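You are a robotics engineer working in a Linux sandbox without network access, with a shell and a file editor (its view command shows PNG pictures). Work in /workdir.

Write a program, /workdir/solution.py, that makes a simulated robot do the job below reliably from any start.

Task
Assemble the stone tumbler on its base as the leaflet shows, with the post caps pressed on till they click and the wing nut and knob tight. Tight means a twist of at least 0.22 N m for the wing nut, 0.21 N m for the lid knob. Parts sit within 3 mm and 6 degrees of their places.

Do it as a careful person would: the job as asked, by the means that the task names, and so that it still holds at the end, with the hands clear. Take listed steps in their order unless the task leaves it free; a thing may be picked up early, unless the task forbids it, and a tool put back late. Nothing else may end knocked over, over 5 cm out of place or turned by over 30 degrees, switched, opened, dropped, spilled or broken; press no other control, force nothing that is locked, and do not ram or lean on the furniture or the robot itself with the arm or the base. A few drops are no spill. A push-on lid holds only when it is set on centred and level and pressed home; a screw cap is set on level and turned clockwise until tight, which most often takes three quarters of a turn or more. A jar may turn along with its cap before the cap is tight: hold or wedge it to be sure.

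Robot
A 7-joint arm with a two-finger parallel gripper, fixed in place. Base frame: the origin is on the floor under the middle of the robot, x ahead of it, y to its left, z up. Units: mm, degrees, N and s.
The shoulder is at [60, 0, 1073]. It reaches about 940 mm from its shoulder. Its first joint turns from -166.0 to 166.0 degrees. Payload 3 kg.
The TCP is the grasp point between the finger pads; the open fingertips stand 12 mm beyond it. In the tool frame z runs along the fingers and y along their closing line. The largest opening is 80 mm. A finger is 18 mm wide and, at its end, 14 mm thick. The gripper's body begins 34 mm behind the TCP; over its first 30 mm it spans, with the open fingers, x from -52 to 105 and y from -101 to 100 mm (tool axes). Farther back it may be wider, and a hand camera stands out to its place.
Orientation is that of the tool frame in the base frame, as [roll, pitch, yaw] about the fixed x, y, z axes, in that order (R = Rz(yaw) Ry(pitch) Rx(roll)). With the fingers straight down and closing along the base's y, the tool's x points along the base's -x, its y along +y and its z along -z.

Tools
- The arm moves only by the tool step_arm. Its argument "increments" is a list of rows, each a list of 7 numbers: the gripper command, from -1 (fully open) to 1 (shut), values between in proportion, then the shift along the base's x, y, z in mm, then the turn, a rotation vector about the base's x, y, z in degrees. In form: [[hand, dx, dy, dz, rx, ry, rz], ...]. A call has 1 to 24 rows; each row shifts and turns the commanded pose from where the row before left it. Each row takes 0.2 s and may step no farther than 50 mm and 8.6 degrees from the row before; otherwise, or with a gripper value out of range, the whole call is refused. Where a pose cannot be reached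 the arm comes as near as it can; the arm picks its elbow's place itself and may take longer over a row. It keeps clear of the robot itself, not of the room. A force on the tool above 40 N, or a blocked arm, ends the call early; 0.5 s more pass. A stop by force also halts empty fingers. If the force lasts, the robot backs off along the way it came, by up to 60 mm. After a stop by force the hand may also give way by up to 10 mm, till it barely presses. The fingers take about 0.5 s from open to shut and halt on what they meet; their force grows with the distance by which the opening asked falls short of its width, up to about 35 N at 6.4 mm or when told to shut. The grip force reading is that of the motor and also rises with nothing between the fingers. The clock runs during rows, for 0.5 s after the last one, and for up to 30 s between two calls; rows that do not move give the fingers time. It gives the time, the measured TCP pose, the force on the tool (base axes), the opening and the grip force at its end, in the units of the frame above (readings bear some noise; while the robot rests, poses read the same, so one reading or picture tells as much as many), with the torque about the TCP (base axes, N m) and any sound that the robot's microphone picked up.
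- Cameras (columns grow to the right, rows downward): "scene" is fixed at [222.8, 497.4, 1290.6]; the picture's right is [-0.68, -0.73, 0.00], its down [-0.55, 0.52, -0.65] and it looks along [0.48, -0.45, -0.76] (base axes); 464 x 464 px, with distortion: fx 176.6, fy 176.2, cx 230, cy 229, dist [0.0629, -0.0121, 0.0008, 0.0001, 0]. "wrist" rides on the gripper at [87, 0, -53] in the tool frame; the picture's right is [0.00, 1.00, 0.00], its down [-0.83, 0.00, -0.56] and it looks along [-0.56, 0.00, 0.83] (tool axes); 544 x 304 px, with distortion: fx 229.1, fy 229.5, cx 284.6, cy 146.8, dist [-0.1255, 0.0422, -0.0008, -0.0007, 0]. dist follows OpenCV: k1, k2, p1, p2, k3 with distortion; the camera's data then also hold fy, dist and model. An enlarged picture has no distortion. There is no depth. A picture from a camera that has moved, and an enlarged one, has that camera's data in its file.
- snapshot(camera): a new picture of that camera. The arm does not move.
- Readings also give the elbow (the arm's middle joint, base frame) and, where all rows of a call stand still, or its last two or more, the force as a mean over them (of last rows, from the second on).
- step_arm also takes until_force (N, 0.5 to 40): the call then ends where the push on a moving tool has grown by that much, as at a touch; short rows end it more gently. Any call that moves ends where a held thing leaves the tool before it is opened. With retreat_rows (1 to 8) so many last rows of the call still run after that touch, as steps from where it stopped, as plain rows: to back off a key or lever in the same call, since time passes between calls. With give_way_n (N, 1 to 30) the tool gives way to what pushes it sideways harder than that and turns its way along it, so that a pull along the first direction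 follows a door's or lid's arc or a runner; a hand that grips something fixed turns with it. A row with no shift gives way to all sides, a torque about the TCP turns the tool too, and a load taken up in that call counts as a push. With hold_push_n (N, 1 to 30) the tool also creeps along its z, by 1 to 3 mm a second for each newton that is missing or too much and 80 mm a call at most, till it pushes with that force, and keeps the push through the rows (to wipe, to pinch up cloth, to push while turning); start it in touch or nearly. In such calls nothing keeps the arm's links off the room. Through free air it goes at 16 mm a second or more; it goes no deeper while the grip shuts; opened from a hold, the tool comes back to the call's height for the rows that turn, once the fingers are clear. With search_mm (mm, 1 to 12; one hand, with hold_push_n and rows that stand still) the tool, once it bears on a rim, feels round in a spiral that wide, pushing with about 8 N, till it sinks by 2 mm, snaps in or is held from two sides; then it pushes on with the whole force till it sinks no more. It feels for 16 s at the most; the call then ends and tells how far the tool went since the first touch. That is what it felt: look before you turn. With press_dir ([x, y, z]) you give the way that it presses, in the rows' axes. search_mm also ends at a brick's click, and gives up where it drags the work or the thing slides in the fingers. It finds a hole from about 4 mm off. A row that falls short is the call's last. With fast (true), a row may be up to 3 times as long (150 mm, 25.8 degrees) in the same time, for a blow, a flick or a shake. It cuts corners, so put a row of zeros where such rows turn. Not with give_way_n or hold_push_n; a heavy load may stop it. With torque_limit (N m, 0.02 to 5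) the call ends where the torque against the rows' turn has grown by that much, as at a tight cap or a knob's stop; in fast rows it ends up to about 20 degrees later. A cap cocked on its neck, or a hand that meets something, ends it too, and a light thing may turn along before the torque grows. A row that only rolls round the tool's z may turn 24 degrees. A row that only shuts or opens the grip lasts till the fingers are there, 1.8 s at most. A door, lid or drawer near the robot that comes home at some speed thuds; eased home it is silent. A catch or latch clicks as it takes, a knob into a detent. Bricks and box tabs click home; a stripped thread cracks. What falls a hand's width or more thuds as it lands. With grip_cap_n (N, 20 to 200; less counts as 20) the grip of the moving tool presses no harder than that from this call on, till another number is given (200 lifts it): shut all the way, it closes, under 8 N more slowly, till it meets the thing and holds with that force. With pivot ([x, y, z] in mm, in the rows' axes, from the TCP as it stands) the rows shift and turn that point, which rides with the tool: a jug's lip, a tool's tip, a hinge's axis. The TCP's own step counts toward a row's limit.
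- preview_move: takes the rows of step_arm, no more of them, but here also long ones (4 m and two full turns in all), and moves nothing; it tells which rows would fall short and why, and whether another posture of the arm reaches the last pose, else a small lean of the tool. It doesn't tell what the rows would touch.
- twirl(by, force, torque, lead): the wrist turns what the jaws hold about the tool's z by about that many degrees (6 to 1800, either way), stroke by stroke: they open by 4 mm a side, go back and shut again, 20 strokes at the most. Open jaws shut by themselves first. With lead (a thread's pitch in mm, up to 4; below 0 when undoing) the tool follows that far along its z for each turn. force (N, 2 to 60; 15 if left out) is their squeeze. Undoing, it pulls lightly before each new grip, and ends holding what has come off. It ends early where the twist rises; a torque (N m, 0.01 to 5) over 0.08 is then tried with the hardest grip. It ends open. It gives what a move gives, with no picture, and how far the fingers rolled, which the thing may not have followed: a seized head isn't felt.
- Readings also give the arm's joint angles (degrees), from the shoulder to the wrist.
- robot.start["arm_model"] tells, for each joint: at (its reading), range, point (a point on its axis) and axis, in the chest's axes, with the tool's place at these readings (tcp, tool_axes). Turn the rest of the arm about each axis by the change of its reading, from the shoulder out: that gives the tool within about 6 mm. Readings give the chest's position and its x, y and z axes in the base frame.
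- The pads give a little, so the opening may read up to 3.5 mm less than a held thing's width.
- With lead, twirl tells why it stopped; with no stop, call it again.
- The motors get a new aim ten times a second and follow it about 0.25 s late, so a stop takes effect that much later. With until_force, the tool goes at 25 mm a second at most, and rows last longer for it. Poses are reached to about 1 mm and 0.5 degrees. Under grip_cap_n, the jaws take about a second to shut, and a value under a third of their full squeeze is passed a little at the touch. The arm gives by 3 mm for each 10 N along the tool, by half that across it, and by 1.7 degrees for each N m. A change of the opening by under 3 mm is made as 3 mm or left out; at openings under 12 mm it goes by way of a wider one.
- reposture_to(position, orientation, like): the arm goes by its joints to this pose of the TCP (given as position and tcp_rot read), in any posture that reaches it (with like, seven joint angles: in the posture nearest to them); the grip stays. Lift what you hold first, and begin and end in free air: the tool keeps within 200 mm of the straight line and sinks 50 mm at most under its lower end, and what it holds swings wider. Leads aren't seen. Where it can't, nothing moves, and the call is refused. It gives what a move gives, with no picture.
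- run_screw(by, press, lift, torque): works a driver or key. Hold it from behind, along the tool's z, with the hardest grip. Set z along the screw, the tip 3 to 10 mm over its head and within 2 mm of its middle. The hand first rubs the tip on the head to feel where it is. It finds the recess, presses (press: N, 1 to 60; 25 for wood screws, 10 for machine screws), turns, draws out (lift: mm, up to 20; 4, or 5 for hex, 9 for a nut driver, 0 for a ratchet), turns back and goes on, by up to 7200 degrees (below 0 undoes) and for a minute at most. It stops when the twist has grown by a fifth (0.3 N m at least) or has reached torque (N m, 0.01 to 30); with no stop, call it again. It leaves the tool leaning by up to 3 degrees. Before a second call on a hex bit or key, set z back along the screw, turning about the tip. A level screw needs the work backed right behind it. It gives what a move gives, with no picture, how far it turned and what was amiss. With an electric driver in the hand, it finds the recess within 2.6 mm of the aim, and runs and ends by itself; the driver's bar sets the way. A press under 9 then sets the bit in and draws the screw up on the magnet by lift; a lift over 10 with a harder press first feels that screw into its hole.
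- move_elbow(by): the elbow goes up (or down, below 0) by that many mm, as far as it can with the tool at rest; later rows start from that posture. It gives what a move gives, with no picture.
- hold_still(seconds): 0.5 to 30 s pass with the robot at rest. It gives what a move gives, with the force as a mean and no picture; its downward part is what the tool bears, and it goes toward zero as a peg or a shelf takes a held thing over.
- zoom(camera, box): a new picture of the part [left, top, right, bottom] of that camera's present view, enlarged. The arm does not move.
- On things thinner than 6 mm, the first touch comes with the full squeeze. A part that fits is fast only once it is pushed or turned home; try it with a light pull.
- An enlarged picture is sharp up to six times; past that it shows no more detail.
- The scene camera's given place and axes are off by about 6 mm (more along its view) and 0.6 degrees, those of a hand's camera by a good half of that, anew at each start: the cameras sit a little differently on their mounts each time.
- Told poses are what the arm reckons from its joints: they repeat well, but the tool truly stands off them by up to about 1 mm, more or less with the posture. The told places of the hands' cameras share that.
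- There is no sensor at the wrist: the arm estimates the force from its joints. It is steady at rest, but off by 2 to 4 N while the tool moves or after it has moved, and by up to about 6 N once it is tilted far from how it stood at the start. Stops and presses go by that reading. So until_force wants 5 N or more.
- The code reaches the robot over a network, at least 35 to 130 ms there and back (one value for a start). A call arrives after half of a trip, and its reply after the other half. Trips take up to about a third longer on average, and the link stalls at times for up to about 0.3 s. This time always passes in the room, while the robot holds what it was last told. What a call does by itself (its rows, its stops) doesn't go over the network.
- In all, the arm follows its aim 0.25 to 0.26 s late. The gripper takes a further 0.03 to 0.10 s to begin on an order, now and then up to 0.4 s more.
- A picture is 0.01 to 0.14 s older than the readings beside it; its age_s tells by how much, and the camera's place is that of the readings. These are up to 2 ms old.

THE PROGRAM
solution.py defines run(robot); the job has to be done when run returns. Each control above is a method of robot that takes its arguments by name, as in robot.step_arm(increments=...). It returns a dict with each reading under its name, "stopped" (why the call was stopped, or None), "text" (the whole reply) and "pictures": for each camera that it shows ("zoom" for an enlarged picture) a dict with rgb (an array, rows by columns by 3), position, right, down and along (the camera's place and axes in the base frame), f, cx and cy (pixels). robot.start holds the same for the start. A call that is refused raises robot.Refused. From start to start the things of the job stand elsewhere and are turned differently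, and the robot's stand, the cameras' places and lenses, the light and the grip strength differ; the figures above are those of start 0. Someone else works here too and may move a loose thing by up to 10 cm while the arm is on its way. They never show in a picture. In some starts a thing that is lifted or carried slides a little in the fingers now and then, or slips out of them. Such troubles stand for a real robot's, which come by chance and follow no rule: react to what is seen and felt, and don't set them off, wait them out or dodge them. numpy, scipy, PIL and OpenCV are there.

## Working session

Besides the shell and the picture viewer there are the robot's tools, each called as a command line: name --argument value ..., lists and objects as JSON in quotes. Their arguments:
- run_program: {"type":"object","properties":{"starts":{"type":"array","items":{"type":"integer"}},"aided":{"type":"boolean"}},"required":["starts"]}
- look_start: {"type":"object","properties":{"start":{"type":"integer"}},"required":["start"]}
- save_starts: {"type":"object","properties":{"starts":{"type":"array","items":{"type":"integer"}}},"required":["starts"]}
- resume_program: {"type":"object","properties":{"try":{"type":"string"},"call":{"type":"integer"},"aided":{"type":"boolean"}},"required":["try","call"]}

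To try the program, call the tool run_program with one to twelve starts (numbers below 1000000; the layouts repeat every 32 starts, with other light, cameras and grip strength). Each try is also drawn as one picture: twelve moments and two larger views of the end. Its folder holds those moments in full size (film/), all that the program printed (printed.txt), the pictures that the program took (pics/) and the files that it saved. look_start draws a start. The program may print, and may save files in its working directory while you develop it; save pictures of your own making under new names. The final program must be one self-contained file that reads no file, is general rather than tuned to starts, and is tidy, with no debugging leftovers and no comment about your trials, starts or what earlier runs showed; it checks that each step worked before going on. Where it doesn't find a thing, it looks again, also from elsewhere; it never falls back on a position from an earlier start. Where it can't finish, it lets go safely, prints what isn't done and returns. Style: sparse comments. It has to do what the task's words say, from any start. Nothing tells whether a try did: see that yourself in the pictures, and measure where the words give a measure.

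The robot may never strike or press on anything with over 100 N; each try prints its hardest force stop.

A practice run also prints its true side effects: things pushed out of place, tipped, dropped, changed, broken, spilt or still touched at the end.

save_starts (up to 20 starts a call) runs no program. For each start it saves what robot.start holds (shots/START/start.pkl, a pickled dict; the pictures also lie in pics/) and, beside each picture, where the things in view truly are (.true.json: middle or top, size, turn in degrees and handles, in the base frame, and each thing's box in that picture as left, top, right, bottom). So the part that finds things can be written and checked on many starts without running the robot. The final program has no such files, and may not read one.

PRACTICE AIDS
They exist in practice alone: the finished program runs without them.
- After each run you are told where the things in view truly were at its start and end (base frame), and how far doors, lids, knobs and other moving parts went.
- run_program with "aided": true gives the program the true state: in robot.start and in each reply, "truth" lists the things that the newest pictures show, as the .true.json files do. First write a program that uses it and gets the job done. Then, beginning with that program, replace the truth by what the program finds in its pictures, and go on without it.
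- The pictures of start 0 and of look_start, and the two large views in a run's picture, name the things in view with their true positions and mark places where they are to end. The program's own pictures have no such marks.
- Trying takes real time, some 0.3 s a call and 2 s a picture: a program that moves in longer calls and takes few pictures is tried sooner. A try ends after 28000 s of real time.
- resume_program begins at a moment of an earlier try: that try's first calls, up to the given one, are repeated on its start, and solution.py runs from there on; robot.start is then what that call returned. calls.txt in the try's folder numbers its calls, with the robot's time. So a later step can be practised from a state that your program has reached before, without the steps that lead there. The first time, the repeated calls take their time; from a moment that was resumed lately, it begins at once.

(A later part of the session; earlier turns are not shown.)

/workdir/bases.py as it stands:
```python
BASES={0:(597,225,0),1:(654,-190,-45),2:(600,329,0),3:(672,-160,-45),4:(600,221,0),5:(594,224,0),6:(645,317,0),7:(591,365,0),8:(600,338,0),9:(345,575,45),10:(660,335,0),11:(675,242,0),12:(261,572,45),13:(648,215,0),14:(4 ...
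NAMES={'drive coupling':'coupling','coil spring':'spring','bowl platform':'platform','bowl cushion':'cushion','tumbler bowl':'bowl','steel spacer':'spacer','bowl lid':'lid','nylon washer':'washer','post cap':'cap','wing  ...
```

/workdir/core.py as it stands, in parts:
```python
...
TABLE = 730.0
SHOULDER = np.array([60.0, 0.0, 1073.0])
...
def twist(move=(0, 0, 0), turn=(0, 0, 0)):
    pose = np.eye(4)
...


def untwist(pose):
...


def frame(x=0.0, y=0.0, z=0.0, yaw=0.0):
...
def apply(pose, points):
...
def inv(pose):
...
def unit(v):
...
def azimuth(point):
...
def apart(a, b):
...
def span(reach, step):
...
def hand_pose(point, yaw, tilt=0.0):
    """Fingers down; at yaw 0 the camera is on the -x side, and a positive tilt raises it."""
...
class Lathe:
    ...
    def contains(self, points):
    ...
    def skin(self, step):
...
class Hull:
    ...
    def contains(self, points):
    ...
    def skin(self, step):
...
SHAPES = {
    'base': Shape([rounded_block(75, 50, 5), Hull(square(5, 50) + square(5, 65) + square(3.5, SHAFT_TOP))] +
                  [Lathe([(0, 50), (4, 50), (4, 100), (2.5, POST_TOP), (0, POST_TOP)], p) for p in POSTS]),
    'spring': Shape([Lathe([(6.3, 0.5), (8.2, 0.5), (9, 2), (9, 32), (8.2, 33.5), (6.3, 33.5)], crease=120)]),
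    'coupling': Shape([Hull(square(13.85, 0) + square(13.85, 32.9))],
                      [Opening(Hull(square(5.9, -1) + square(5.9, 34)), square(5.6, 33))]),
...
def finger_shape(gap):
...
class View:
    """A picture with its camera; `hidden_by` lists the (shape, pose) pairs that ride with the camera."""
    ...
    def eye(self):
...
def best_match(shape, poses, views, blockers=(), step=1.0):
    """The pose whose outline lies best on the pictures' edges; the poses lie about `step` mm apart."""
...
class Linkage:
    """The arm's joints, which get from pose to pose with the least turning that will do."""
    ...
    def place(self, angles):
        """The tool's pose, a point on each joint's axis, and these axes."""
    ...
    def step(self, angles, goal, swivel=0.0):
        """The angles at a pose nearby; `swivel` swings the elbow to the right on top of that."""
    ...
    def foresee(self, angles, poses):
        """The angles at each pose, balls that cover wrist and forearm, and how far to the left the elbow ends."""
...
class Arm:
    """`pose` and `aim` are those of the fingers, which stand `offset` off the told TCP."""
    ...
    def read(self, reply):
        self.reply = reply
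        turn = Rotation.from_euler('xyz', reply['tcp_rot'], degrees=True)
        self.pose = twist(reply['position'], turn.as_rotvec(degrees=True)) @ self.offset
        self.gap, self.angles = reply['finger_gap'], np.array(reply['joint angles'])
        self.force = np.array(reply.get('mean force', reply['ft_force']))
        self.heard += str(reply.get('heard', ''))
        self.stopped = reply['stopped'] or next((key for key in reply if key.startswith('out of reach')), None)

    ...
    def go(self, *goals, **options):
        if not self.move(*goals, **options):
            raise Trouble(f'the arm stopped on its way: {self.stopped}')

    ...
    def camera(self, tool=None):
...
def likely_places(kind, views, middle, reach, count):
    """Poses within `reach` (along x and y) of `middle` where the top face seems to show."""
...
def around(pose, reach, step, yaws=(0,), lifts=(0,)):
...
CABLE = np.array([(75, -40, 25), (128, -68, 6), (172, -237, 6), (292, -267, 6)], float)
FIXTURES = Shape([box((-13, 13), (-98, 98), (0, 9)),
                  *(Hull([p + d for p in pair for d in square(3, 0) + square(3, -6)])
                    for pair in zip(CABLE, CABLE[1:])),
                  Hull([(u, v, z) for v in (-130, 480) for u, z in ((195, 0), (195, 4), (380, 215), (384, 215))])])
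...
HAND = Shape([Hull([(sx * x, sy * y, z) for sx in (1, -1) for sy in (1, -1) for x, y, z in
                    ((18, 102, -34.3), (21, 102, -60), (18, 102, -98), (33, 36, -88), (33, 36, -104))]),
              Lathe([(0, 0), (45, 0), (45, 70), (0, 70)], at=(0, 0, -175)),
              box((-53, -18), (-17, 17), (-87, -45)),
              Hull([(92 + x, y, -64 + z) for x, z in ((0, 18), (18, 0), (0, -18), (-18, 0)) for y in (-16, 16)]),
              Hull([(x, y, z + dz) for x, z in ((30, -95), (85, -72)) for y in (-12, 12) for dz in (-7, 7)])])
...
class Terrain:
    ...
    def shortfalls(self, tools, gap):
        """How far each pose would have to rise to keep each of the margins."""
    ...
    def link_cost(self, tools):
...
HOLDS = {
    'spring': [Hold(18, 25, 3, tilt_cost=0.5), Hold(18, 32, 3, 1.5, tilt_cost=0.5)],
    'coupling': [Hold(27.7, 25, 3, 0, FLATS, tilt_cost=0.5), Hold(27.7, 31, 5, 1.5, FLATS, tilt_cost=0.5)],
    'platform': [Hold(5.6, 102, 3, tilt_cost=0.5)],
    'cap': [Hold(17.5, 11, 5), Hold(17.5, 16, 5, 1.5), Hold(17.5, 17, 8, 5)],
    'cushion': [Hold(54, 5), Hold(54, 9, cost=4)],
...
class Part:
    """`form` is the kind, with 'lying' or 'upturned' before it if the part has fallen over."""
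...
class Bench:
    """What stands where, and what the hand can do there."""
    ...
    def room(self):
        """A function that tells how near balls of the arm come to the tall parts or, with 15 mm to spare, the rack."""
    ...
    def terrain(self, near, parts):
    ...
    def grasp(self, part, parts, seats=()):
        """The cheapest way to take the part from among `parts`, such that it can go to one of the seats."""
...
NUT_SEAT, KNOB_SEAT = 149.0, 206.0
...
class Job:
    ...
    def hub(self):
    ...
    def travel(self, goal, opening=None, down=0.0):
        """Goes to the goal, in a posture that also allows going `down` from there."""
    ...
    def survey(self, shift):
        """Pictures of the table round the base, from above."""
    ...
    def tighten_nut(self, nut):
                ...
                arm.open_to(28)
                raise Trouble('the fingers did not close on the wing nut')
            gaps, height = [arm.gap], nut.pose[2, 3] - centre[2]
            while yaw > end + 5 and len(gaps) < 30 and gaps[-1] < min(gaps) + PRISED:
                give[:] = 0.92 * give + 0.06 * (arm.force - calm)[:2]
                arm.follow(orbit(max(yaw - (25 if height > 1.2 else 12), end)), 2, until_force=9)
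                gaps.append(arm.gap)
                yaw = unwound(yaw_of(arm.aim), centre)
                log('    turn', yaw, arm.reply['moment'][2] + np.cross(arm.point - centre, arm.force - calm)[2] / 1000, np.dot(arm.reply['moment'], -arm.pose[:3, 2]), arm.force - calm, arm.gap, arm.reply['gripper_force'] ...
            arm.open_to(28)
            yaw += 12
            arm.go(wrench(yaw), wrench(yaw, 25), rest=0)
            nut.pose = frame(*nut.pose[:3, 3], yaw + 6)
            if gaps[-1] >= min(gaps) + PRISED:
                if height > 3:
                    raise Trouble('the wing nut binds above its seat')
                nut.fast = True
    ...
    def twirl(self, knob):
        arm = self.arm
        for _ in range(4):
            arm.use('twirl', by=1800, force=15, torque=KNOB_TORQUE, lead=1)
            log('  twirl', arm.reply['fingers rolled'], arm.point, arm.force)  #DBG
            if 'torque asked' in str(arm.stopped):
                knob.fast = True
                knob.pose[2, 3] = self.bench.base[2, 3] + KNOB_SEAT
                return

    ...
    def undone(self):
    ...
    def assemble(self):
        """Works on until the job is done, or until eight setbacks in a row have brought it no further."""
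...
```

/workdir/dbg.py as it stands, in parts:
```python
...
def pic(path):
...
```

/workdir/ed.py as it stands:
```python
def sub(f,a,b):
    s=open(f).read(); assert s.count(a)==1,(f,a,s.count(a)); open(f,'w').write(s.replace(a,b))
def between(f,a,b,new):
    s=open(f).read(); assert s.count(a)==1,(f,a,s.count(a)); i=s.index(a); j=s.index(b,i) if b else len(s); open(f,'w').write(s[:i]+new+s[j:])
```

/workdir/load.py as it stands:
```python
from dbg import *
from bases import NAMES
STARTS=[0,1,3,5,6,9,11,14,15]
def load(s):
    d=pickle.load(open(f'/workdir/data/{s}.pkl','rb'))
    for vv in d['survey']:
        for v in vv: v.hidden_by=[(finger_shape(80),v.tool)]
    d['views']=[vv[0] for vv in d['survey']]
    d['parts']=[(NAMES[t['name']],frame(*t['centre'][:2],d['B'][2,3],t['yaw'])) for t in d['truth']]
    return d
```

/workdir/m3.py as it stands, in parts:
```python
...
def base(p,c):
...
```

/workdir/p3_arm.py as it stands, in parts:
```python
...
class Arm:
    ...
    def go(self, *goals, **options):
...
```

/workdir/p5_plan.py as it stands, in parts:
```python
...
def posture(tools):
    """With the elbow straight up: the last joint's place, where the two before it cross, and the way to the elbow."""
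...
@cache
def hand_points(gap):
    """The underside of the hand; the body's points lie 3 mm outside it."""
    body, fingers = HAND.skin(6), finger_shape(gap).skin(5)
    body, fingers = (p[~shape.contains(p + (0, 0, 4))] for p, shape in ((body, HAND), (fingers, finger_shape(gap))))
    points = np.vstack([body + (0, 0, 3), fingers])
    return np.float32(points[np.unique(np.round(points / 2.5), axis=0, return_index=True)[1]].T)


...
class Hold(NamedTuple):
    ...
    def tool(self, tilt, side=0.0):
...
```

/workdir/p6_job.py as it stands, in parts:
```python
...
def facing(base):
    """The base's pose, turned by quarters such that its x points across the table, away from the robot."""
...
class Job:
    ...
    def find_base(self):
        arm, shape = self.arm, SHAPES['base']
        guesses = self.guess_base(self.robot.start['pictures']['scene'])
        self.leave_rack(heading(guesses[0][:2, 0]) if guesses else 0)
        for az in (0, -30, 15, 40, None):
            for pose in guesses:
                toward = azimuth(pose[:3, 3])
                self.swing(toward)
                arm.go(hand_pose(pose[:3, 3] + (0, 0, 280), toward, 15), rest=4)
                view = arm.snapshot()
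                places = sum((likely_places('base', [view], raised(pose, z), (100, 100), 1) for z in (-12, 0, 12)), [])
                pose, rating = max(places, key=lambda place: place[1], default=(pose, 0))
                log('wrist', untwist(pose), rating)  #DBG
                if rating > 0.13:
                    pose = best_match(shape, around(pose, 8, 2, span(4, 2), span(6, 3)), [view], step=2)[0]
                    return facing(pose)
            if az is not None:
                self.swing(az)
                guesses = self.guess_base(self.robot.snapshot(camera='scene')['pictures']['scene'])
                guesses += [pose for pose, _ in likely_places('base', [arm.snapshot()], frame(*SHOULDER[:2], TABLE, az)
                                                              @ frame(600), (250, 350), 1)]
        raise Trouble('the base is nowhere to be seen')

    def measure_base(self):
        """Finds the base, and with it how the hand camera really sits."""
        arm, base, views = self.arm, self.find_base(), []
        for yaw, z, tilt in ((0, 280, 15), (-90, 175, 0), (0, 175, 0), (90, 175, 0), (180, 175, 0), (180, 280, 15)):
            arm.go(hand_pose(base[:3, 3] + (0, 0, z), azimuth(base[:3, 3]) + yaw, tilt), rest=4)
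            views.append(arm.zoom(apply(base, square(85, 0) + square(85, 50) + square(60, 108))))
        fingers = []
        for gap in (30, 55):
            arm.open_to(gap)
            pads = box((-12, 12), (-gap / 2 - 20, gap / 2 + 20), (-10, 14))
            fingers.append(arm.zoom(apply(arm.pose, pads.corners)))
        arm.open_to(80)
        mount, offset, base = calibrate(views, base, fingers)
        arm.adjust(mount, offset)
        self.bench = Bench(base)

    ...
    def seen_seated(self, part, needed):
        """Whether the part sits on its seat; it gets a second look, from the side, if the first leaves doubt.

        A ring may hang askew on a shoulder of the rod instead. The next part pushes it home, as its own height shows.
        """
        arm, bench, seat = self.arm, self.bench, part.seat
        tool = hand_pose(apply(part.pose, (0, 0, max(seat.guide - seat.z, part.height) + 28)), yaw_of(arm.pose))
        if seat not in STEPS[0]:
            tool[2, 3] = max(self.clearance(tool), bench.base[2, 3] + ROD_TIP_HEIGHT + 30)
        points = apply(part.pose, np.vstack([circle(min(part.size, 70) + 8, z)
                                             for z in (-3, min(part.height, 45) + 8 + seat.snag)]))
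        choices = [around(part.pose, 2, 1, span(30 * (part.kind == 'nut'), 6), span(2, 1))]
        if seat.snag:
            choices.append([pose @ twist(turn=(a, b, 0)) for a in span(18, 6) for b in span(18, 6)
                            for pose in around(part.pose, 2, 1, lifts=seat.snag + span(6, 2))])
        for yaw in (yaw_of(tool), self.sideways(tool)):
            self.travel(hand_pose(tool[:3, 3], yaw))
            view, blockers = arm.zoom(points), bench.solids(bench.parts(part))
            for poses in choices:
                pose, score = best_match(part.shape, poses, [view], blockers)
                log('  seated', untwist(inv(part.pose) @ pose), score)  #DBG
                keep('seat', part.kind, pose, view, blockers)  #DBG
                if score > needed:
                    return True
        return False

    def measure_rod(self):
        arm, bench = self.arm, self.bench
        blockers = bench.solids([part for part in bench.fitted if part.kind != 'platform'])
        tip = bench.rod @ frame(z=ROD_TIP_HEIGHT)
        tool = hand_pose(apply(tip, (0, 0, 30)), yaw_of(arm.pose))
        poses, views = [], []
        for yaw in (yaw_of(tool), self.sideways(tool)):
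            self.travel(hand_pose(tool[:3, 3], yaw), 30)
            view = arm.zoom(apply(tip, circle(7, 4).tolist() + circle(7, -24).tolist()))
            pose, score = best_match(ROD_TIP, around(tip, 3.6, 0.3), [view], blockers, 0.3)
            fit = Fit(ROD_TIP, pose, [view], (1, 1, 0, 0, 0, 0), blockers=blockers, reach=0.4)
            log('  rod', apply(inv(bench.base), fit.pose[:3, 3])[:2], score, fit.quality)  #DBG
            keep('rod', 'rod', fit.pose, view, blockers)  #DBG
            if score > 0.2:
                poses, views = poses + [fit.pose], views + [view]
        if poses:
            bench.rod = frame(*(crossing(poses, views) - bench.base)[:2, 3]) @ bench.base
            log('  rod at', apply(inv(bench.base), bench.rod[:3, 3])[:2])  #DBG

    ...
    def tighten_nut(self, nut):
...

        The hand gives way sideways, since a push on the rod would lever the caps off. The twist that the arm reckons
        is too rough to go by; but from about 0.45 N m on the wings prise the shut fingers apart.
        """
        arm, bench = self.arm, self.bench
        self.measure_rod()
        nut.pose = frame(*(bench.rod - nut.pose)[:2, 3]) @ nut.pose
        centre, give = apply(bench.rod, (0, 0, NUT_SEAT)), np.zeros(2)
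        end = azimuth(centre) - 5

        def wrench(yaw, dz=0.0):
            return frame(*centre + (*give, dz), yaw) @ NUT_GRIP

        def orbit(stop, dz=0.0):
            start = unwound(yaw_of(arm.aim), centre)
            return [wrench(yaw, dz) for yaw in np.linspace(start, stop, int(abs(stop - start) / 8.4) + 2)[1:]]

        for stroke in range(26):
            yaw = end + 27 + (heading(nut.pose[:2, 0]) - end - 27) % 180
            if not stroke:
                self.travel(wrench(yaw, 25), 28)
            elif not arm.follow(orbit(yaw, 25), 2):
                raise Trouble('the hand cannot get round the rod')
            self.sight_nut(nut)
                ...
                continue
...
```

View /workdir/runs/062_start18/film.png

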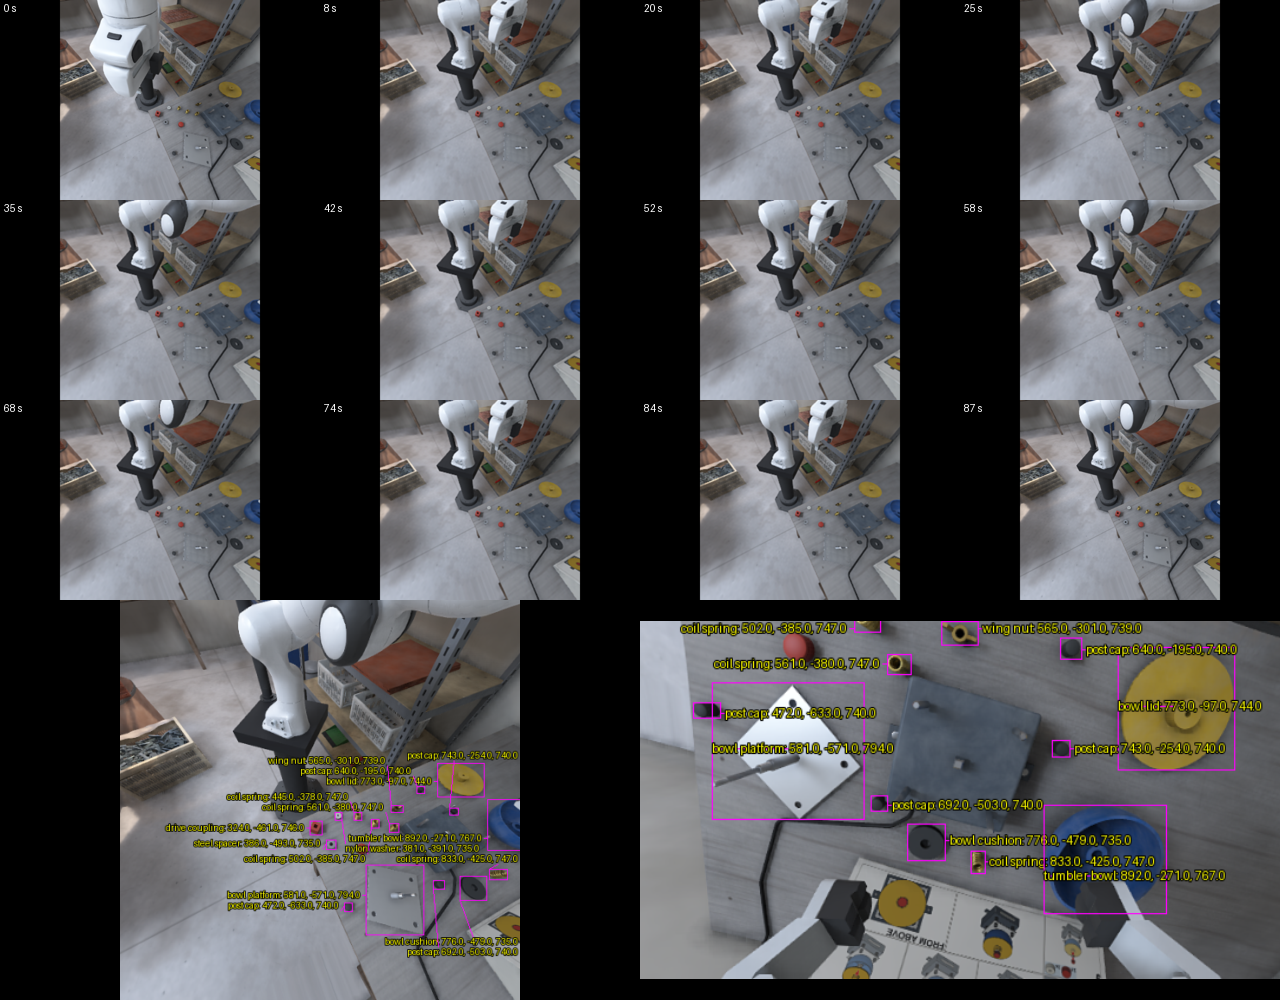

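```bash
cd /workdir; echo ------; cat t10.py; echo -----; cat lay.py
```

```text
------
from load import *
import time,sys
RAD=dict(spring=9.5,coupling=19,platform=85,cap=9,cushion=27,bowl=74,spacer=14,nut=21,lid=75,washer=12,knob=16)
def layout(seed,Bs):
    r=np.random.default_rng(seed); B=Bs[seed%len(Bs)]; parts=[]
    while True:
      parts=[]; ok=True
      for k in['bowl','lid','platform','cushion','coupling','nut','knob','spacer','washer']+['spring']*4+['cap']*4:
        for _ in range(500):
            lo,hi={'bowl':((20,130),(118,335)),'lid':((-150,180),(-75,370)),'platform':((25,-300),(105,-165))}.get(k,((-235+RAD[k],-355+RAD[k]),(185,200)))
            p=r.uniform(lo,hi); P=B@frame(*p,0,r.uniform(0,360)); rr=np.linalg.norm(P[:2,3]-SHOULDER[:2])
            db=min(np.linalg.norm(np.maximum(np.abs(p)-75,0)),np.linalg.norm(np.maximum(np.abs(p)-(13,98),0)))-RAD[k]
            dc=np.linalg.norm(np.vstack([np.linspace(a,b,20) for a,b in zip(CABLE,CABLE[1:])])[:,:2]-p,axis=1).min()-RAD[k]
            if db>(-3 if k=='bowl' else 13) and dc>8 and 275<rr<(890 if RAD[k]>50 else 830) and all(apart(P,q)>RAD[k]+RAD[kk]+(14 if 'bowl' in(k,kk) else 20) for kk,q in parts): parts.append((k,P)); break
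        else: ok=False
      if ok: return B,parts
def sim(B,parts,tag):
    b=Bench(B); b.loose=[Part(k,p) for k,p in parts]; out=[]; t=time.time()
    d=lambda p:f"{p.kind}{apply(inv(B),p.pose[:3,3])[:2].round()}r{np.linalg.norm(p.pose[:2,3]-SHOULDER[:2]):.0f}"
    try:
        for n in range(30):
            if not b.steps: break
            g=b.next_grasp(); p=g.part
            if not g.seat.guide: out.append(f'MOVE {d(p)} c{g.cost:.0f}->{np.round(g.seat.at)}')
            elif g.cost>8: out.append(f'{d(p)} c{g.cost:.0f} t{lean_of(g.tool@DOWN):.0f}')
            p.pose=b.target(g.seat); p.moves+=1; p.seat=g.seat; g.seat.guide and b.note(p)
        else: out.append('LOOP')
    except Trouble as e: out.append(f'FAIL {e} '+' '.join(d(p) for p in b.loose if p.kind in [s.kind for s in b.steps[0]]))
    if len(sys.argv)<2 or any(w in ' '.join(out) for w in('FAIL','LOOP','bowl','platform','lid')): print(tag,f'{time.time()-t:.0f}s','; '.join(out),flush=True)
if __name__=='__main__':
  D=[load(s) for s in STARTS]
  if len(sys.argv)<2:
    for s,d in zip(STARTS,D):
        ps=d['parts']+([('knob',d['B']@frame(-90,-345))] if len(d['parts'])<17 else []); sim(d['B'],ps,s)
  else:
    for seed in range(int(sys.argv[1]),int(sys.argv[2])): sim(*layout(seed,[d['B'] for d in D]),seed)
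-----
import sys,pickle,json,numpy as np,cv2
from dev import *
ids=[int(a) for a in sys.argv[1:]]
tiles=[]
for i in ids:
    s=pickle.load(open(f'shots/{i}/start.pkl','rb'))
    t=json.load(open(f'shots/{i}/pics/000_scene.true.json'))['things']
    c=Cam(s['pictures']['scene'])
    S=3.5; x0,y0=-400,-600; n=460
    X,Y=np.meshgrid(x0+S*np.arange(n),y0+S*(n-1-np.arange(n)))
    P=np.stack([X,Y,X*0+730],-1); uv=c.proj(P).astype(np.float32); uv[((P-c.p)@c.R[:,2])<50]=-1
    im=cv2.remap(c.rgb,uv[...,0],uv[...,1],cv2.INTER_LINEAR); im=(np.clip(im/255*1.6,0,1)**0.7*255).astype('uint8')
    px=lambda p:(int((p[0]-x0)/S),int(n-1-(p[1]-y0)/S))
    for x in t: cv2.circle(im,px(x['centre']),int(x['size'][0]/2/S)+1,(255,0,255),1)
    cv2.circle(im,px([60,0]),4,(255,0,0),-1); cv2.circle(im,px([60,0]),int(800/S),(255,0,0),1); cv2.circle(im,px([60,0]),int(330/S),(255,0,0),1);cv2.circle(im,px(s['position']),4,(0,255,0),-1)
    cv2.putText(im,str(i),(5,20),0,0.7,(255,255,0),2); tiles.append(im)
    r=[np.hypot(x['centre'][0]-60,x['centre'][1]) for x in t]
    print(i,'rmin %.0f %s rmax %.0f %s'%(min(r),t[np.argmin(r)]['name'],max(r),t[np.argmax(r)]['name']),s['joint angles'])
while len(tiles)%4: tiles.append(tiles[0]*0)
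cv2.imwrite('v.png',np.vstack([np.hstack(tiles[i:i+4]) for i in range(0,len(tiles),4)])[...,::-1])
```

```bash
cd /workdir; nproc; cat load.py; cat > dry.py <<'E'
"""kinematic dry run of the whole Job"""
import os; os.environ['OMP_NUM_THREADS']=os.environ['OPENBLAS_NUM_THREADS']='1'
import core, pickle, sys, time, types
from core import *
cv2.setNumThreads(1); np.set_printoptions(precision=1,suppress=True,linewidth=200)
START=pickle.load(open('shots/0/start.pkl','rb'))
core.log=lambda *a:None; core.keep=lambda *a:None
def where():
    f=sys._getframe(); out=[]
    while f:
        if isinstance(f.f_locals.get('self'),Job) and f.f_code.co_name not in('assemble','advance','travel'): out.append(f.f_code.co_name)
        f=f.f_back
    return '<'.join(out[:2])
class Fake:
    class Refused(Exception): pass
    def __init__(s):
        s.start=START; s.L=Linkage(START); s.q=np.array(START['joint angles']); s.cmd=s.L.place(s.q)[0]; s.gap=80; s.width=0; s.events=[]; s.job=None; s.rooms={}; s.rows=0; s.stretch={}
        s.start={**START,**s.reply()}
    def reply(s,**k):
        P=s.L.place(s.q)[0]
        return {'position':P[:3,3].tolist(),'tcp_rot':Rotation.from_matrix(P[:3,:3]).as_euler('xyz',degrees=True).tolist(),'finger_gap':s.gap,'joint angles':s.q.tolist(),'ft_force':[0,0,0],'moment':[0,0,0],'gripper_force':0,'stopped':None,'t':s.rows*.2,**k}
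    def step_arm(s,increments,**o):
        assert len(increments)<=24
        Q=[]; P=[]; extra={}
        for r in increments:
            s.rows+=1; s.gap=max(40*(1-r[0]),s.width if r[0]==1 else 0)
            if not any(r[1:]): continue
            c=twist(turn=r[4:])@s.cmd; c[:3,3]=s.cmd[:3,3]+r[1:4]; s.cmd=c
            for _ in range(4):
                s.q=s.L.step(s.q,c); e=untwist(inv(s.L.place(s.q)[0])@c)
                if np.abs(e).max()<.2: break
            Q.append(s.q); P.append(c)
            if np.linalg.norm(e[:3])>3 or np.linalg.norm(e[3:])>2:
                s.events.append(f'OUT {where()} r{np.linalg.norm(c[:2,3]-SHOULDER[:2]):.0f} z{c[2,3]:.0f} q{s.q.round()}'); s.cmd=s.L.place(s.q)[0]; extra={'out of reach':1}; break
        if Q and s.job.bench:
            j=s.job; key=(len(j.bench.fitted),len(j.bench.loose),id(j.load),j.load and 0)
            if getattr(s,'key',None)!=key:
                s.key=key; keep=j.bench.loose; j.bench.loose=[p for p in keep if not(j.load and p is j.load.part)]; s.room=j.bench.room(); j.bench.loose=keep
            balls=np.vstack([s.L.foresee(q,[p])[1] for q,p in list(zip(Q,P))[::2]]); w=where()
            s.rooms[w]=min(s.rooms.get(w,99),s.room(balls))
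        if Q:
            w=where(); s.stretch[w]=max(s.stretch.get(w,0),max(np.linalg.norm(s.L.place(q)[1][5]-SHOULDER) for q in Q))
        return s.reply(**extra)
    def reposture_to(s,position,orientation,like):
        c=twist(position,Rotation.from_euler('xyz',orientation,degrees=True).as_rotvec(degrees=True)); q=np.array(like,float)
        for _ in range(10): q=s.L.step(q,c)
        s.q=q; s.cmd=s.L.place(q)[0]; return s.reply()
    def twirl(s,**k): return s.reply(stopped='torque asked',**{'fingers rolled':0})
    def move_elbow(s,by): return s.reply()
class V:
    def __init__(s,arm): s.tool=arm.pose; s.pose=arm.camera(); s.eye=s.pose[:3,3]
class F:
    def __init__(s,shape,pose,*a,**k): s.pose=pose; s.quality=1
Arm.snapshot=lambda s:V(s); Arm.zoom=lambda s,p:V(s)
core.Fit=F; core.best_match=lambda sh,poses,*a,**k:(poses[len(poses)//2],1.0); core.identify=lambda k,p,*a:(p,1.,1.)
class Dry(Job):
    def guess_base(s,p): return [s.B]
    def take_stock(s,a):
        first=not s.bench.loose
        s.bench.loose=s.bench.loose or [Part(k,p) for k,p in s.parts]; s.survey(np.zeros(2))
    def sight_load(s,slide): return s.load.seen
    def take(s,g):
        s.robot.width=g.hold.width; p=g.part
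        if not g.seat.guide or g.cost>10: s.notes.append(f"{p.kind} r{np.linalg.norm(p.pose[:2,3]-SHOULDER[:2]):.0f} c{g.cost:.0f}{'->T' if not g.seat.guide else ''}")
        Job.take(s,g)
    def press_home(s): return True
    def sight_nut(s,nut):
        s.strokes+=1; s.robot.width=17; nut.pose[2,3]=s.B[2,3]+NUT_SEAT
        if s.strokes>s.nstrokes: nut.fast=True; raise Done
    def tighten_nut(s,nut):
        s.strokes=0
        try: Job.tighten_nut(s,nut)
        except Done: s.robot.width=0
class Done(Exception): pass
def dry(B,parts,nstrokes=5):
    R=Fake(); j=R.job=Dry(R); j.B=B; j.parts=parts; j.notes=[]; j.nstrokes=nstrokes
    core.likely_places=lambda *a:[(B,1)]; core.calibrate=lambda v,b,f:(np.eye(4),np.eye(4),B)
    core.print=lambda t:R.events.append(t[9:60]) if 'stopped on its way' not in t else 0
    j.assemble()
    if j.bench:
        with suppress(Trouble): j.travel(j.hub())
    ev={}
    for e in R.events: ev.setdefault(e.split(' q[')[0],[e,0])[1]+=1
    return dict(ok=not j.undone(),events=[f'{e} x{n}' for e,n in ev.values()],notes=j.notes,rooms={k:round(v) for k,v in R.rooms.items() if v<5},stretch={k:round(v) for k,v in R.stretch.items() if v>706},t=round(R.rows*.2))
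RAD=dict(spring=9.5,coupling=19,platform=85,cap=9,cushion=27,bowl=74,spacer=14,nut=21,lid=75,washer=12,knob=16)
def stand(u,v,yaw=0): return frame(*SHOULDER[:2],730,yaw)@frame(u,v)
def layout(seed,B):
    r=np.random.default_rng(seed)
    for _ in range(50):
      parts=[]
      for k in['bowl','lid','platform','cushion','coupling','nut','knob','spacer','washer']+['spring']*4+['cap']*4:
        for _ in range(500):
            lo,hi={'bowl':((20,130),(118,335)),'lid':((-150,180),(-75,370)),'platform':((25,-300),(105,-165))}.get(k,((-235+RAD[k],-355+RAD[k]),(185,200)))
            p=r.uniform(lo,hi); P=B@frame(*p,0,r.uniform(0,360)); rr=np.linalg.norm(P[:2,3]-SHOULDER[:2])
            db=min(np.linalg.norm(np.maximum(np.abs(p)-75,0)),np.linalg.norm(np.maximum(np.abs(p)-(13,98),0)))-RAD[k]
            dc=np.linalg.norm(np.vstack([np.linspace(a,b,20) for a,b in zip(CABLE,CABLE[1:])])[:,:2]-p,axis=1).min()-RAD[k]
            if db>(-3 if k=='bowl' else 13) and dc>8 and 275<rr<895 and all(apart(P,q)>RAD[k]+RAD[kk]+(14 if 'bowl' in(k,kk) else 20) for kk,q in parts): parts.append((k,P)); break
        else: break
      else: return parts
def parse(text):
    import re
    from bases import NAMES
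    return [(NAMES[m[0]],frame(float(m[1]),float(m[2]),730,float(m[3]))) for m in re.findall(r'(\w+ \w+) middle \[(\S+), (\S+), \S+\], turned (\S+)',text)]
def one(a):
    u,v,seed=a; B=stand(u,v,[0,-45,45][seed%3]*(seed%3<2 or v/u<.6)); parts=layout(seed,B); t=time.time()
    if not parts: return f'{a} no layout'
    r=dry(B,parts); return f"{a} r{np.hypot(u,v):.0f} {time.time()-t:.0f}s "+' '.join(f'{k}={v}' for k,v in r.items() if v or k=='ok')
if __name__=='__main__':
    from multiprocessing import Pool
    with Pool(int(sys.argv[1])) as p:
        for s in p.imap_unordered(one,eval(sys.argv[2])): print(s,flush=True)
E
timeout 500 python3 dry.py 4 "[(538,225,0),(638,275,1),(688,225,2),(688,275,3)]"
```

```text
2
from dbg import *
from bases import NAMES
STARTS=[0,1,3,5,6,9,11,14,15]
def load(s):
    d=pickle.load(open(f'/workdir/data/{s}.pkl','rb'))
    for vv in d['survey']:
        for v in vv: v.hidden_by=[(finger_shape(80),v.tool)]
    d['views']=[vv[0] for vv in d['survey']]
    d['parts']=[(NAMES[t['name']],frame(*t['centre'][:2],d['B'][2,3],t['yaw'])) for t in d['truth']]
    return d
(688, 275, 3) r741 1s ok=False events=['OUT find_base<measure_base r741 z1010 q[ 19.  68.  15.  18. -13. 110.   2.] x2', 'OUT swing<find_base r714 z1009 q[ 23.  79.  14.   6. -15. 120.  -0.] x1', 'OUT swing<find_base r678 z947 q[ 27.  94.  13.   6. -17. 136.  -5.] x1', 'OUT swing<find_base r582 z807 q[ 26.  98.  23.   6. -31. 139. -12.] x1', 'OUT leave_rack<find_base r571 z762 q[ 20.  84.  11.  33. -20. 127. -12.] x1', 'OUT swing<find_base r716 z1009 q[ 23.  78.  21.   6. -22. 119.  -0.] x1', 'OUT swing<find_base r686 z959 q[ 28.  92.  19.   6. -24. 133.  -7.] x1'] stretch={'swing<find_base': 708, 'find_base<measure_base': 719, 'leave_rack<find_base': 720} t=13
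(638, 275, 1) r695 23s ok=False events=['there is no room to grip the coupling. x8'] t=304
(688, 225, 2) r724 25s ok=False events=['there is no room to grip the coupling. x8'] stretch={'find_base<measure_base': 712, 'measure_base': 712, 'approach<take': 711, 'take': 712, 'carry<put': 709} t=305
(538, 225, 0) r583 38s ok=True notes=['knob r575 c0->T', 'spacer r759 c3->T', 'cap r474 c3->T'] t=605
```

```bash
cd /workdir; python3 - <<'E'
from ed import *
sub('p5_plan.py','''@cache
def hand_points(gap):''','''def overreach(tools):
    """By how much each pose lies beyond the arm's easy reach."""
    return np.maximum(np.linalg.norm(posture(tools)[1] - SHOULDER, axis=1) - 690, 0)


def drawn_in(tool):
    """The pose, brought nearer if it is beyond easy reach."""
    return frame(*unit(SHOULDER[:2] - tool[:2, 3]) * overreach(tool[None])) @ tool


@cache
def hand_points(gap):''')
sub('p6_job.py',"arm.go(hand_pose(pose[:3, 3] + (0, 0, 280), toward, 15), rest=4)","arm.go(drawn_in(hand_pose(pose[:3, 3] + (0, 0, 280), toward, 15)), rest=4)")
sub('p6_job.py',"arm.go(hand_pose(base[:3, 3] + (0, 0, z), azimuth(base[:3, 3]) + yaw, tilt), rest=4)","arm.go(drawn_in(hand_pose(base[:3, 3] + (0, 0, z), azimuth(base[:3, 3]) + yaw, tilt)), rest=4)")
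sub('p6_job.py',"            self.travel(hand_pose(tool[:3, 3], yaw))\n","            self.travel(drawn_in(hand_pose(tool[:3, 3], yaw)))\n")
sub('p6_job.py',"            self.travel(hand_pose(tool[:3, 3], yaw), 30)\n","            self.travel(drawn_in(hand_pose(tool[:3, 3], yaw)), 30)\n")
sub('p6_job.py',"        end = azimuth(centre) - 5\n","")
sub('p6_job.py',"        for stroke in range(26):\n","""        toward = azimuth(centre)
        end = toward - (100 if overreach(wrench(toward + 180)[None]) else 5)
        for stroke in range(26):
""")
E
sh build.sh; cat > t41.py <<'E'
from dbg import *
import glob
v=View(pic('runs/062_start18/pics/000_scene.png'))
for (P,_),f in zip(likely_places('base',[v],frame(450,100,TABLE),(450,700),3),sorted(glob.glob('runs/062_start18/pics/00[123]_zoom.png'))):
    p,s=best_match(SHAPES['base'],around(P,45,3,span(9,3)),[View(pic(f))],step=3); p=facing(p); print(untwist(p),s,apply(inv(p),SHOULDER))
E
python3 t41.py; cat > t42.py <<'E'
from dry import *
T="drive coupling middle [324.0, -461.0, 746.0], turned -5.0 degrees; coil spring middle [561.0, -380.0, 747.0], turned 169.0 degrees; coil spring middle [833.0, -425.0, 747.0], turned -163.0 degrees; coil spring middle [445.0, -378.0, 747.0], turned 28.0 degrees; coil spring middle [502.0, -385.0, 747.0], turned 17.0 degrees; bowl platform middle [581.0, -571.0, 794.0], turned 7.0 degrees; bowl cushion middle [776.0, -479.0, 735.0], turned -153.0 degrees; tumbler bowl middle [892.0, -271.0, 767.0], turned 141.0 degrees; steel spacer middle [386.0, -493.0, 735.0], turned 74.0 degrees; bowl lid middle [773.0, -97.0, 744.0], turned -136.0 degrees; nylon washer middle [381.0, -391.0, 735.0], turned 99.0 degrees; post cap middle [640.0, -195.0, 740.0], turned -32.0 degrees; post cap middle [743.0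, -254.0, 740.0], turned -73.0 degrees; post cap middle [692.0, -503.0, 740.0], turned 95.0 degrees; post cap middle [472.0, -633.0, 740.0], turned 150.0 degrees; wing nut middle [565.0, -301.0, 739.0], turned -145.0 degrees; lid knob middle [505.0, -450.0, 739.0], turned 0 degrees"
B=stand(738,175,-45); print(B[:3,3]); print(dry(B,parse(T)))
E
python3 t42.py
```

```text
[ 708.   -356.    730.      0.      0.    -48.69] 0.267349127599103 [-695.16 -251.77  343.  ]
[ 632.97 -430.67  730.      0.      0.    -48.69] 0.12335822270695271 [-701.73 -146.12  343.  ]
[ 766.42 -467.26  730.      0.      0.    -72.23] 0.12240902468288374 [-660.56 -530.12  343.  ]
[ 705.6 -398.1  730. ]
{'ok': False, 'events': ['there is no room to grip the spring. x8'], 'notes': [], 'rooms': {}, 'stretch': {}, 't': 303}
```

```bash
cd /workdir; sed -i 's/B=stand(738,175,-45); print(B\[:3,3\]); print(dry(B,parse(T)))/B=stand(705,183,-45)\nif __name__=="__main__": print(B[:3,3]); print(dry(B,parse(T)))/' t42.py; python3 t42.py; cat > t43.py <<'E'
from t42 import *
b=Bench(B); b.loose=[Part(k,p) for k,p in parse(T)]
for p in b.loose:
    r=np.linalg.norm(p.pose[:2,3]-SHOULDER[:2])
    if r>780:
        g=b.grasp(p,b.parts(p)); print(p.kind,round(r),apply(inv(B),p.pose[:3,3])[:2].round(),g.cost)
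p=b.loose[2]; ter=b.terrain(p.pose,b.parts(p)); az=azimuth(p.pose[:3,3])
for hold in HOLDS['spring']:
  for tilt in (-45,-40,-35,-30,-25,25,28,32,36,40,45,50):
    tools=np.array([frame(*p.pose[:3,3],az+180*(tilt>0)+d)@hold.tool(tilt) for d in range(-50,51,10)])
    print(tilt,'str',np.linalg.norm(posture(tools)[1]-SHOULDER,axis=1).round().astype(int),'short',ter.shortfalls(tools,hold.opening)[:,0].round().astype(int),'link',np.isfinite(ter.link_cost(tools))*1)
E
python3 t43.py
```

```text
[ 687.9 -369.1  730. ]
{'ok': False, 'events': ['there is no room to grip the spring. x8'], 'notes': [], 'rooms': {}, 'stretch': {}, 't': 305}
spring 882 [142.  63.] inf
cushion 861 [140. -15.] inf
bowl 875 [ 75. 214.] 0.502229071178565
cap 808 [ 98. -92.] 14.189746222756627
-45 str [740 727 721 721 721 710 721 721 721 727 740] short [ 83  44  58  58 109 108  58  58  58  58  60] link [1 0 0 0 0 0 0 0 1 1 1]
-40 str [743 731 722 719 715 713 715 719 722 731 743] short [72 36 49 49 86 74 49 49 49 49 56] link [1 0 0 0 0 0 0 1 1 1 1]
-35 str [747 735 727 721 718 717 718 721 727 735 747] short [62 25 40 40 74 67 40 40 40 40 49] link [1 1 0 0 0 0 1 1 1 1 1]
-30 str [751 741 733 728 725 724 725 728 733 741 751] short [52 11 31 31 65 62 31 31 31 31 45] link [1 1 1 1 1 1 1 1 1 1 1]
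-25 str [757 748 741 736 733 732 733 736 741 748 757] short [42  1 25 51 60 58 26 22 22 22 36] link [1 1 1 1 1 1 1 1 1 1 1]
25 str [757 748 741 736 733 732 733 736 741 748 757] short [  2   4  25  27  27  27  26  18 -11  19  36] link [1 1 1 1 1 1 1 1 1 1 1]
28 str [754 744 736 731 728 727 728 731 736 744 754] short [16  8 27 28 28 28 27 17  9 26 42] link [1 1 1 1 1 1 1 1 1 1 1]
32 str [749 739 731 725 722 721 722 725 731 739 749] short [27 16 30 38 34 37 30 15 22 35 46] link [1 1 1 0 0 0 1 1 1 1 1]
36 str [746 734 726 720 717 716 717 720 726 734 746] short [34 26 33 49 44 47 32 24 30 40 52] link [1 1 0 0 0 0 0 1 1 1 1]
40 str [743 731 722 719 715 713 715 719 722 731 743] short [43 35 35 56 53 53 34 34 39 46 56] link [1 0 0 0 0 0 0 1 1 1 1]
45 str [740 727 721 721 721 710 721 721 721 727 740] short [50 44 40 65 62 65 39 43 48 54 60] link [1 0 0 0 0 0 0 0 1 1 1]
50 str [738 725 722 726 711 710 711 726 722 725 738] short [57 53 50 73 71 73 47 50 55 59 65] link [0 0 0 0 0 0 0 1 1 1 1]
-45 str [738 725 720 720 720 708 720 720 720 725 738] short [ 76  37  51  51 102 101  51  51  51  51  53] link [1 0 0 0 0 0 0 1 1 1 1]
-40 str [741 729 720 717 714 710 714 717 720 729 741] short [65 29 42 42 79 67 42 42 42 42 49] link [1 0 0 0 0 0 0 1 1 1 1]
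-35 str [745 734 725 720 716 715 716 720 725 734 745] short [55 18 33 33 67 60 33 33 33 33 42] link [1 1 0 0 0 0 1 1 1 1 1]
-30 str [750 740 732 726 723 722 723 726 732 740 750] short [45  4 24 24 58 55 24 24 24 24 38] link [1 1 1 1 1 1 1 1 1 1 1]
-25 str [756 747 740 735 732 731 732 735 740 747 756] short [35 -6 18 44 53 51 19 15 15 15 29] link [1 1 1 1 1 1 1 1 1 1 1]
25 str [756 747 740 735 732 731 732 735 740 747 756] short [ -5  -3  18  20  20  20  19  11 -18  12  29] link [1 1 1 1 1 1 1 1 1 1 1]
28 str [752 742 735 730 726 725 726 730 735 742 752] short [ 9  1 20 21 21 21 20 10  2 19 35] link [1 1 1 1 1 1 1 1 1 1 1]
32 str [748 737 729 723 720 719 720 723 729 737 748] short [20  9 23 31 27 30 23  8 15 28 39] link [1 1 1 1 1 1 1 1 1 1 1]
36 str [744 733 724 719 716 714 716 719 724 733 744] short [27 19 26 42 37 40 25 17 23 33 45] link [1 1 0 0 0 0 1 1 1 1 1]
40 str [741 729 720 717 714 710 714 717 720 729 741] short [36 28 28 49 46 46 27 27 32 39 49] link [1 0 0 0 0 0 0 1 1 1 1]
45 str [738 725 720 720 720 708 720 720 720 725 738] short [43 37 33 58 55 58 32 36 41 47 53] link [1 0 0 0 0 0 0 1 1 1 1]
50 str [736 723 721 726 710 708 710 726 721 723 736] short [50 46 43 66 64 66 40 43 48 52 58] link [1 0 0 0 0 0 0 1 1 1 1]
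```

```bash
cd /workdir; cat > t44.py <<'E'
from t42 import *
b=Bench(B); b.loose=[Part(k,p) for k,p in parse(T)]
def search(p,gap,offs):
    az=azimuth(p.pose[:3,3]); out=[]
    pts=np.vstack([apply(pose,sh.skin(2.5)) for sh,pose in [(SHAPES['base'],B),(FIXTURES,B)]]); pts=pts[np.linalg.norm(pts[:,:2]-p.pose[:2,3],axis=1)<260]
    hp=np.vstack([HAND.skin(4),finger_shape(gap).skin(4)]); tree=KDTree(pts); ter=b.terrain(p.pose,[])
    for d in range(-60,61,10):
      for tilt in range(8,50,4):
        for roll in (-12,-6,0,6,12):
          for short,z in offs:
            R=hand_pose((0,0,0),az+180+d,tilt)@twist(turn=(roll,0,0))
            t=frame(*p.pose[:3,3])@frame(*apply(frame(yaw=az+d),(-short,0,z)))@R
            s=np.linalg.norm(posture(t[None])[1]-SHOULDER)
            if s>718: continue
            P=apply(t,hp); inside=SHAPES['base'].contains(apply(inv(B),P[P[:,2]<835])).any()
            c=-1 if inside else min(tree.query(P,distance_upper_bound=20)[0].min(),20)
            if c>1.5 and P[:,2].min()>730.5: out.append((round(min(c,719-s),1),round(s),round(c,1),d,tilt,roll,short,z,float(ter.link_cost(t[None])[0].round(1))))
    print(p.kind,len(out)); [print(np.array(o)) for o in sorted(out)[::-1][:12]]
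search(b.loose[2],27,[(10,33),(10,37),(6,37)])
search(b.loose[6],63,[(10,18),(18,18),(24,18)])
E
timeout 560 python3 t44.py
```

```text
spring 1
[  1.4 718.    1.9  10.   28.    0.   10.   37.    0. ]
cushion 0
```

```bash
cd /workdir; printf "import sys; sys.path.insert(0,'/workdir')\nfrom exp import run\n" > solution.py
```

```text
(no output)
```

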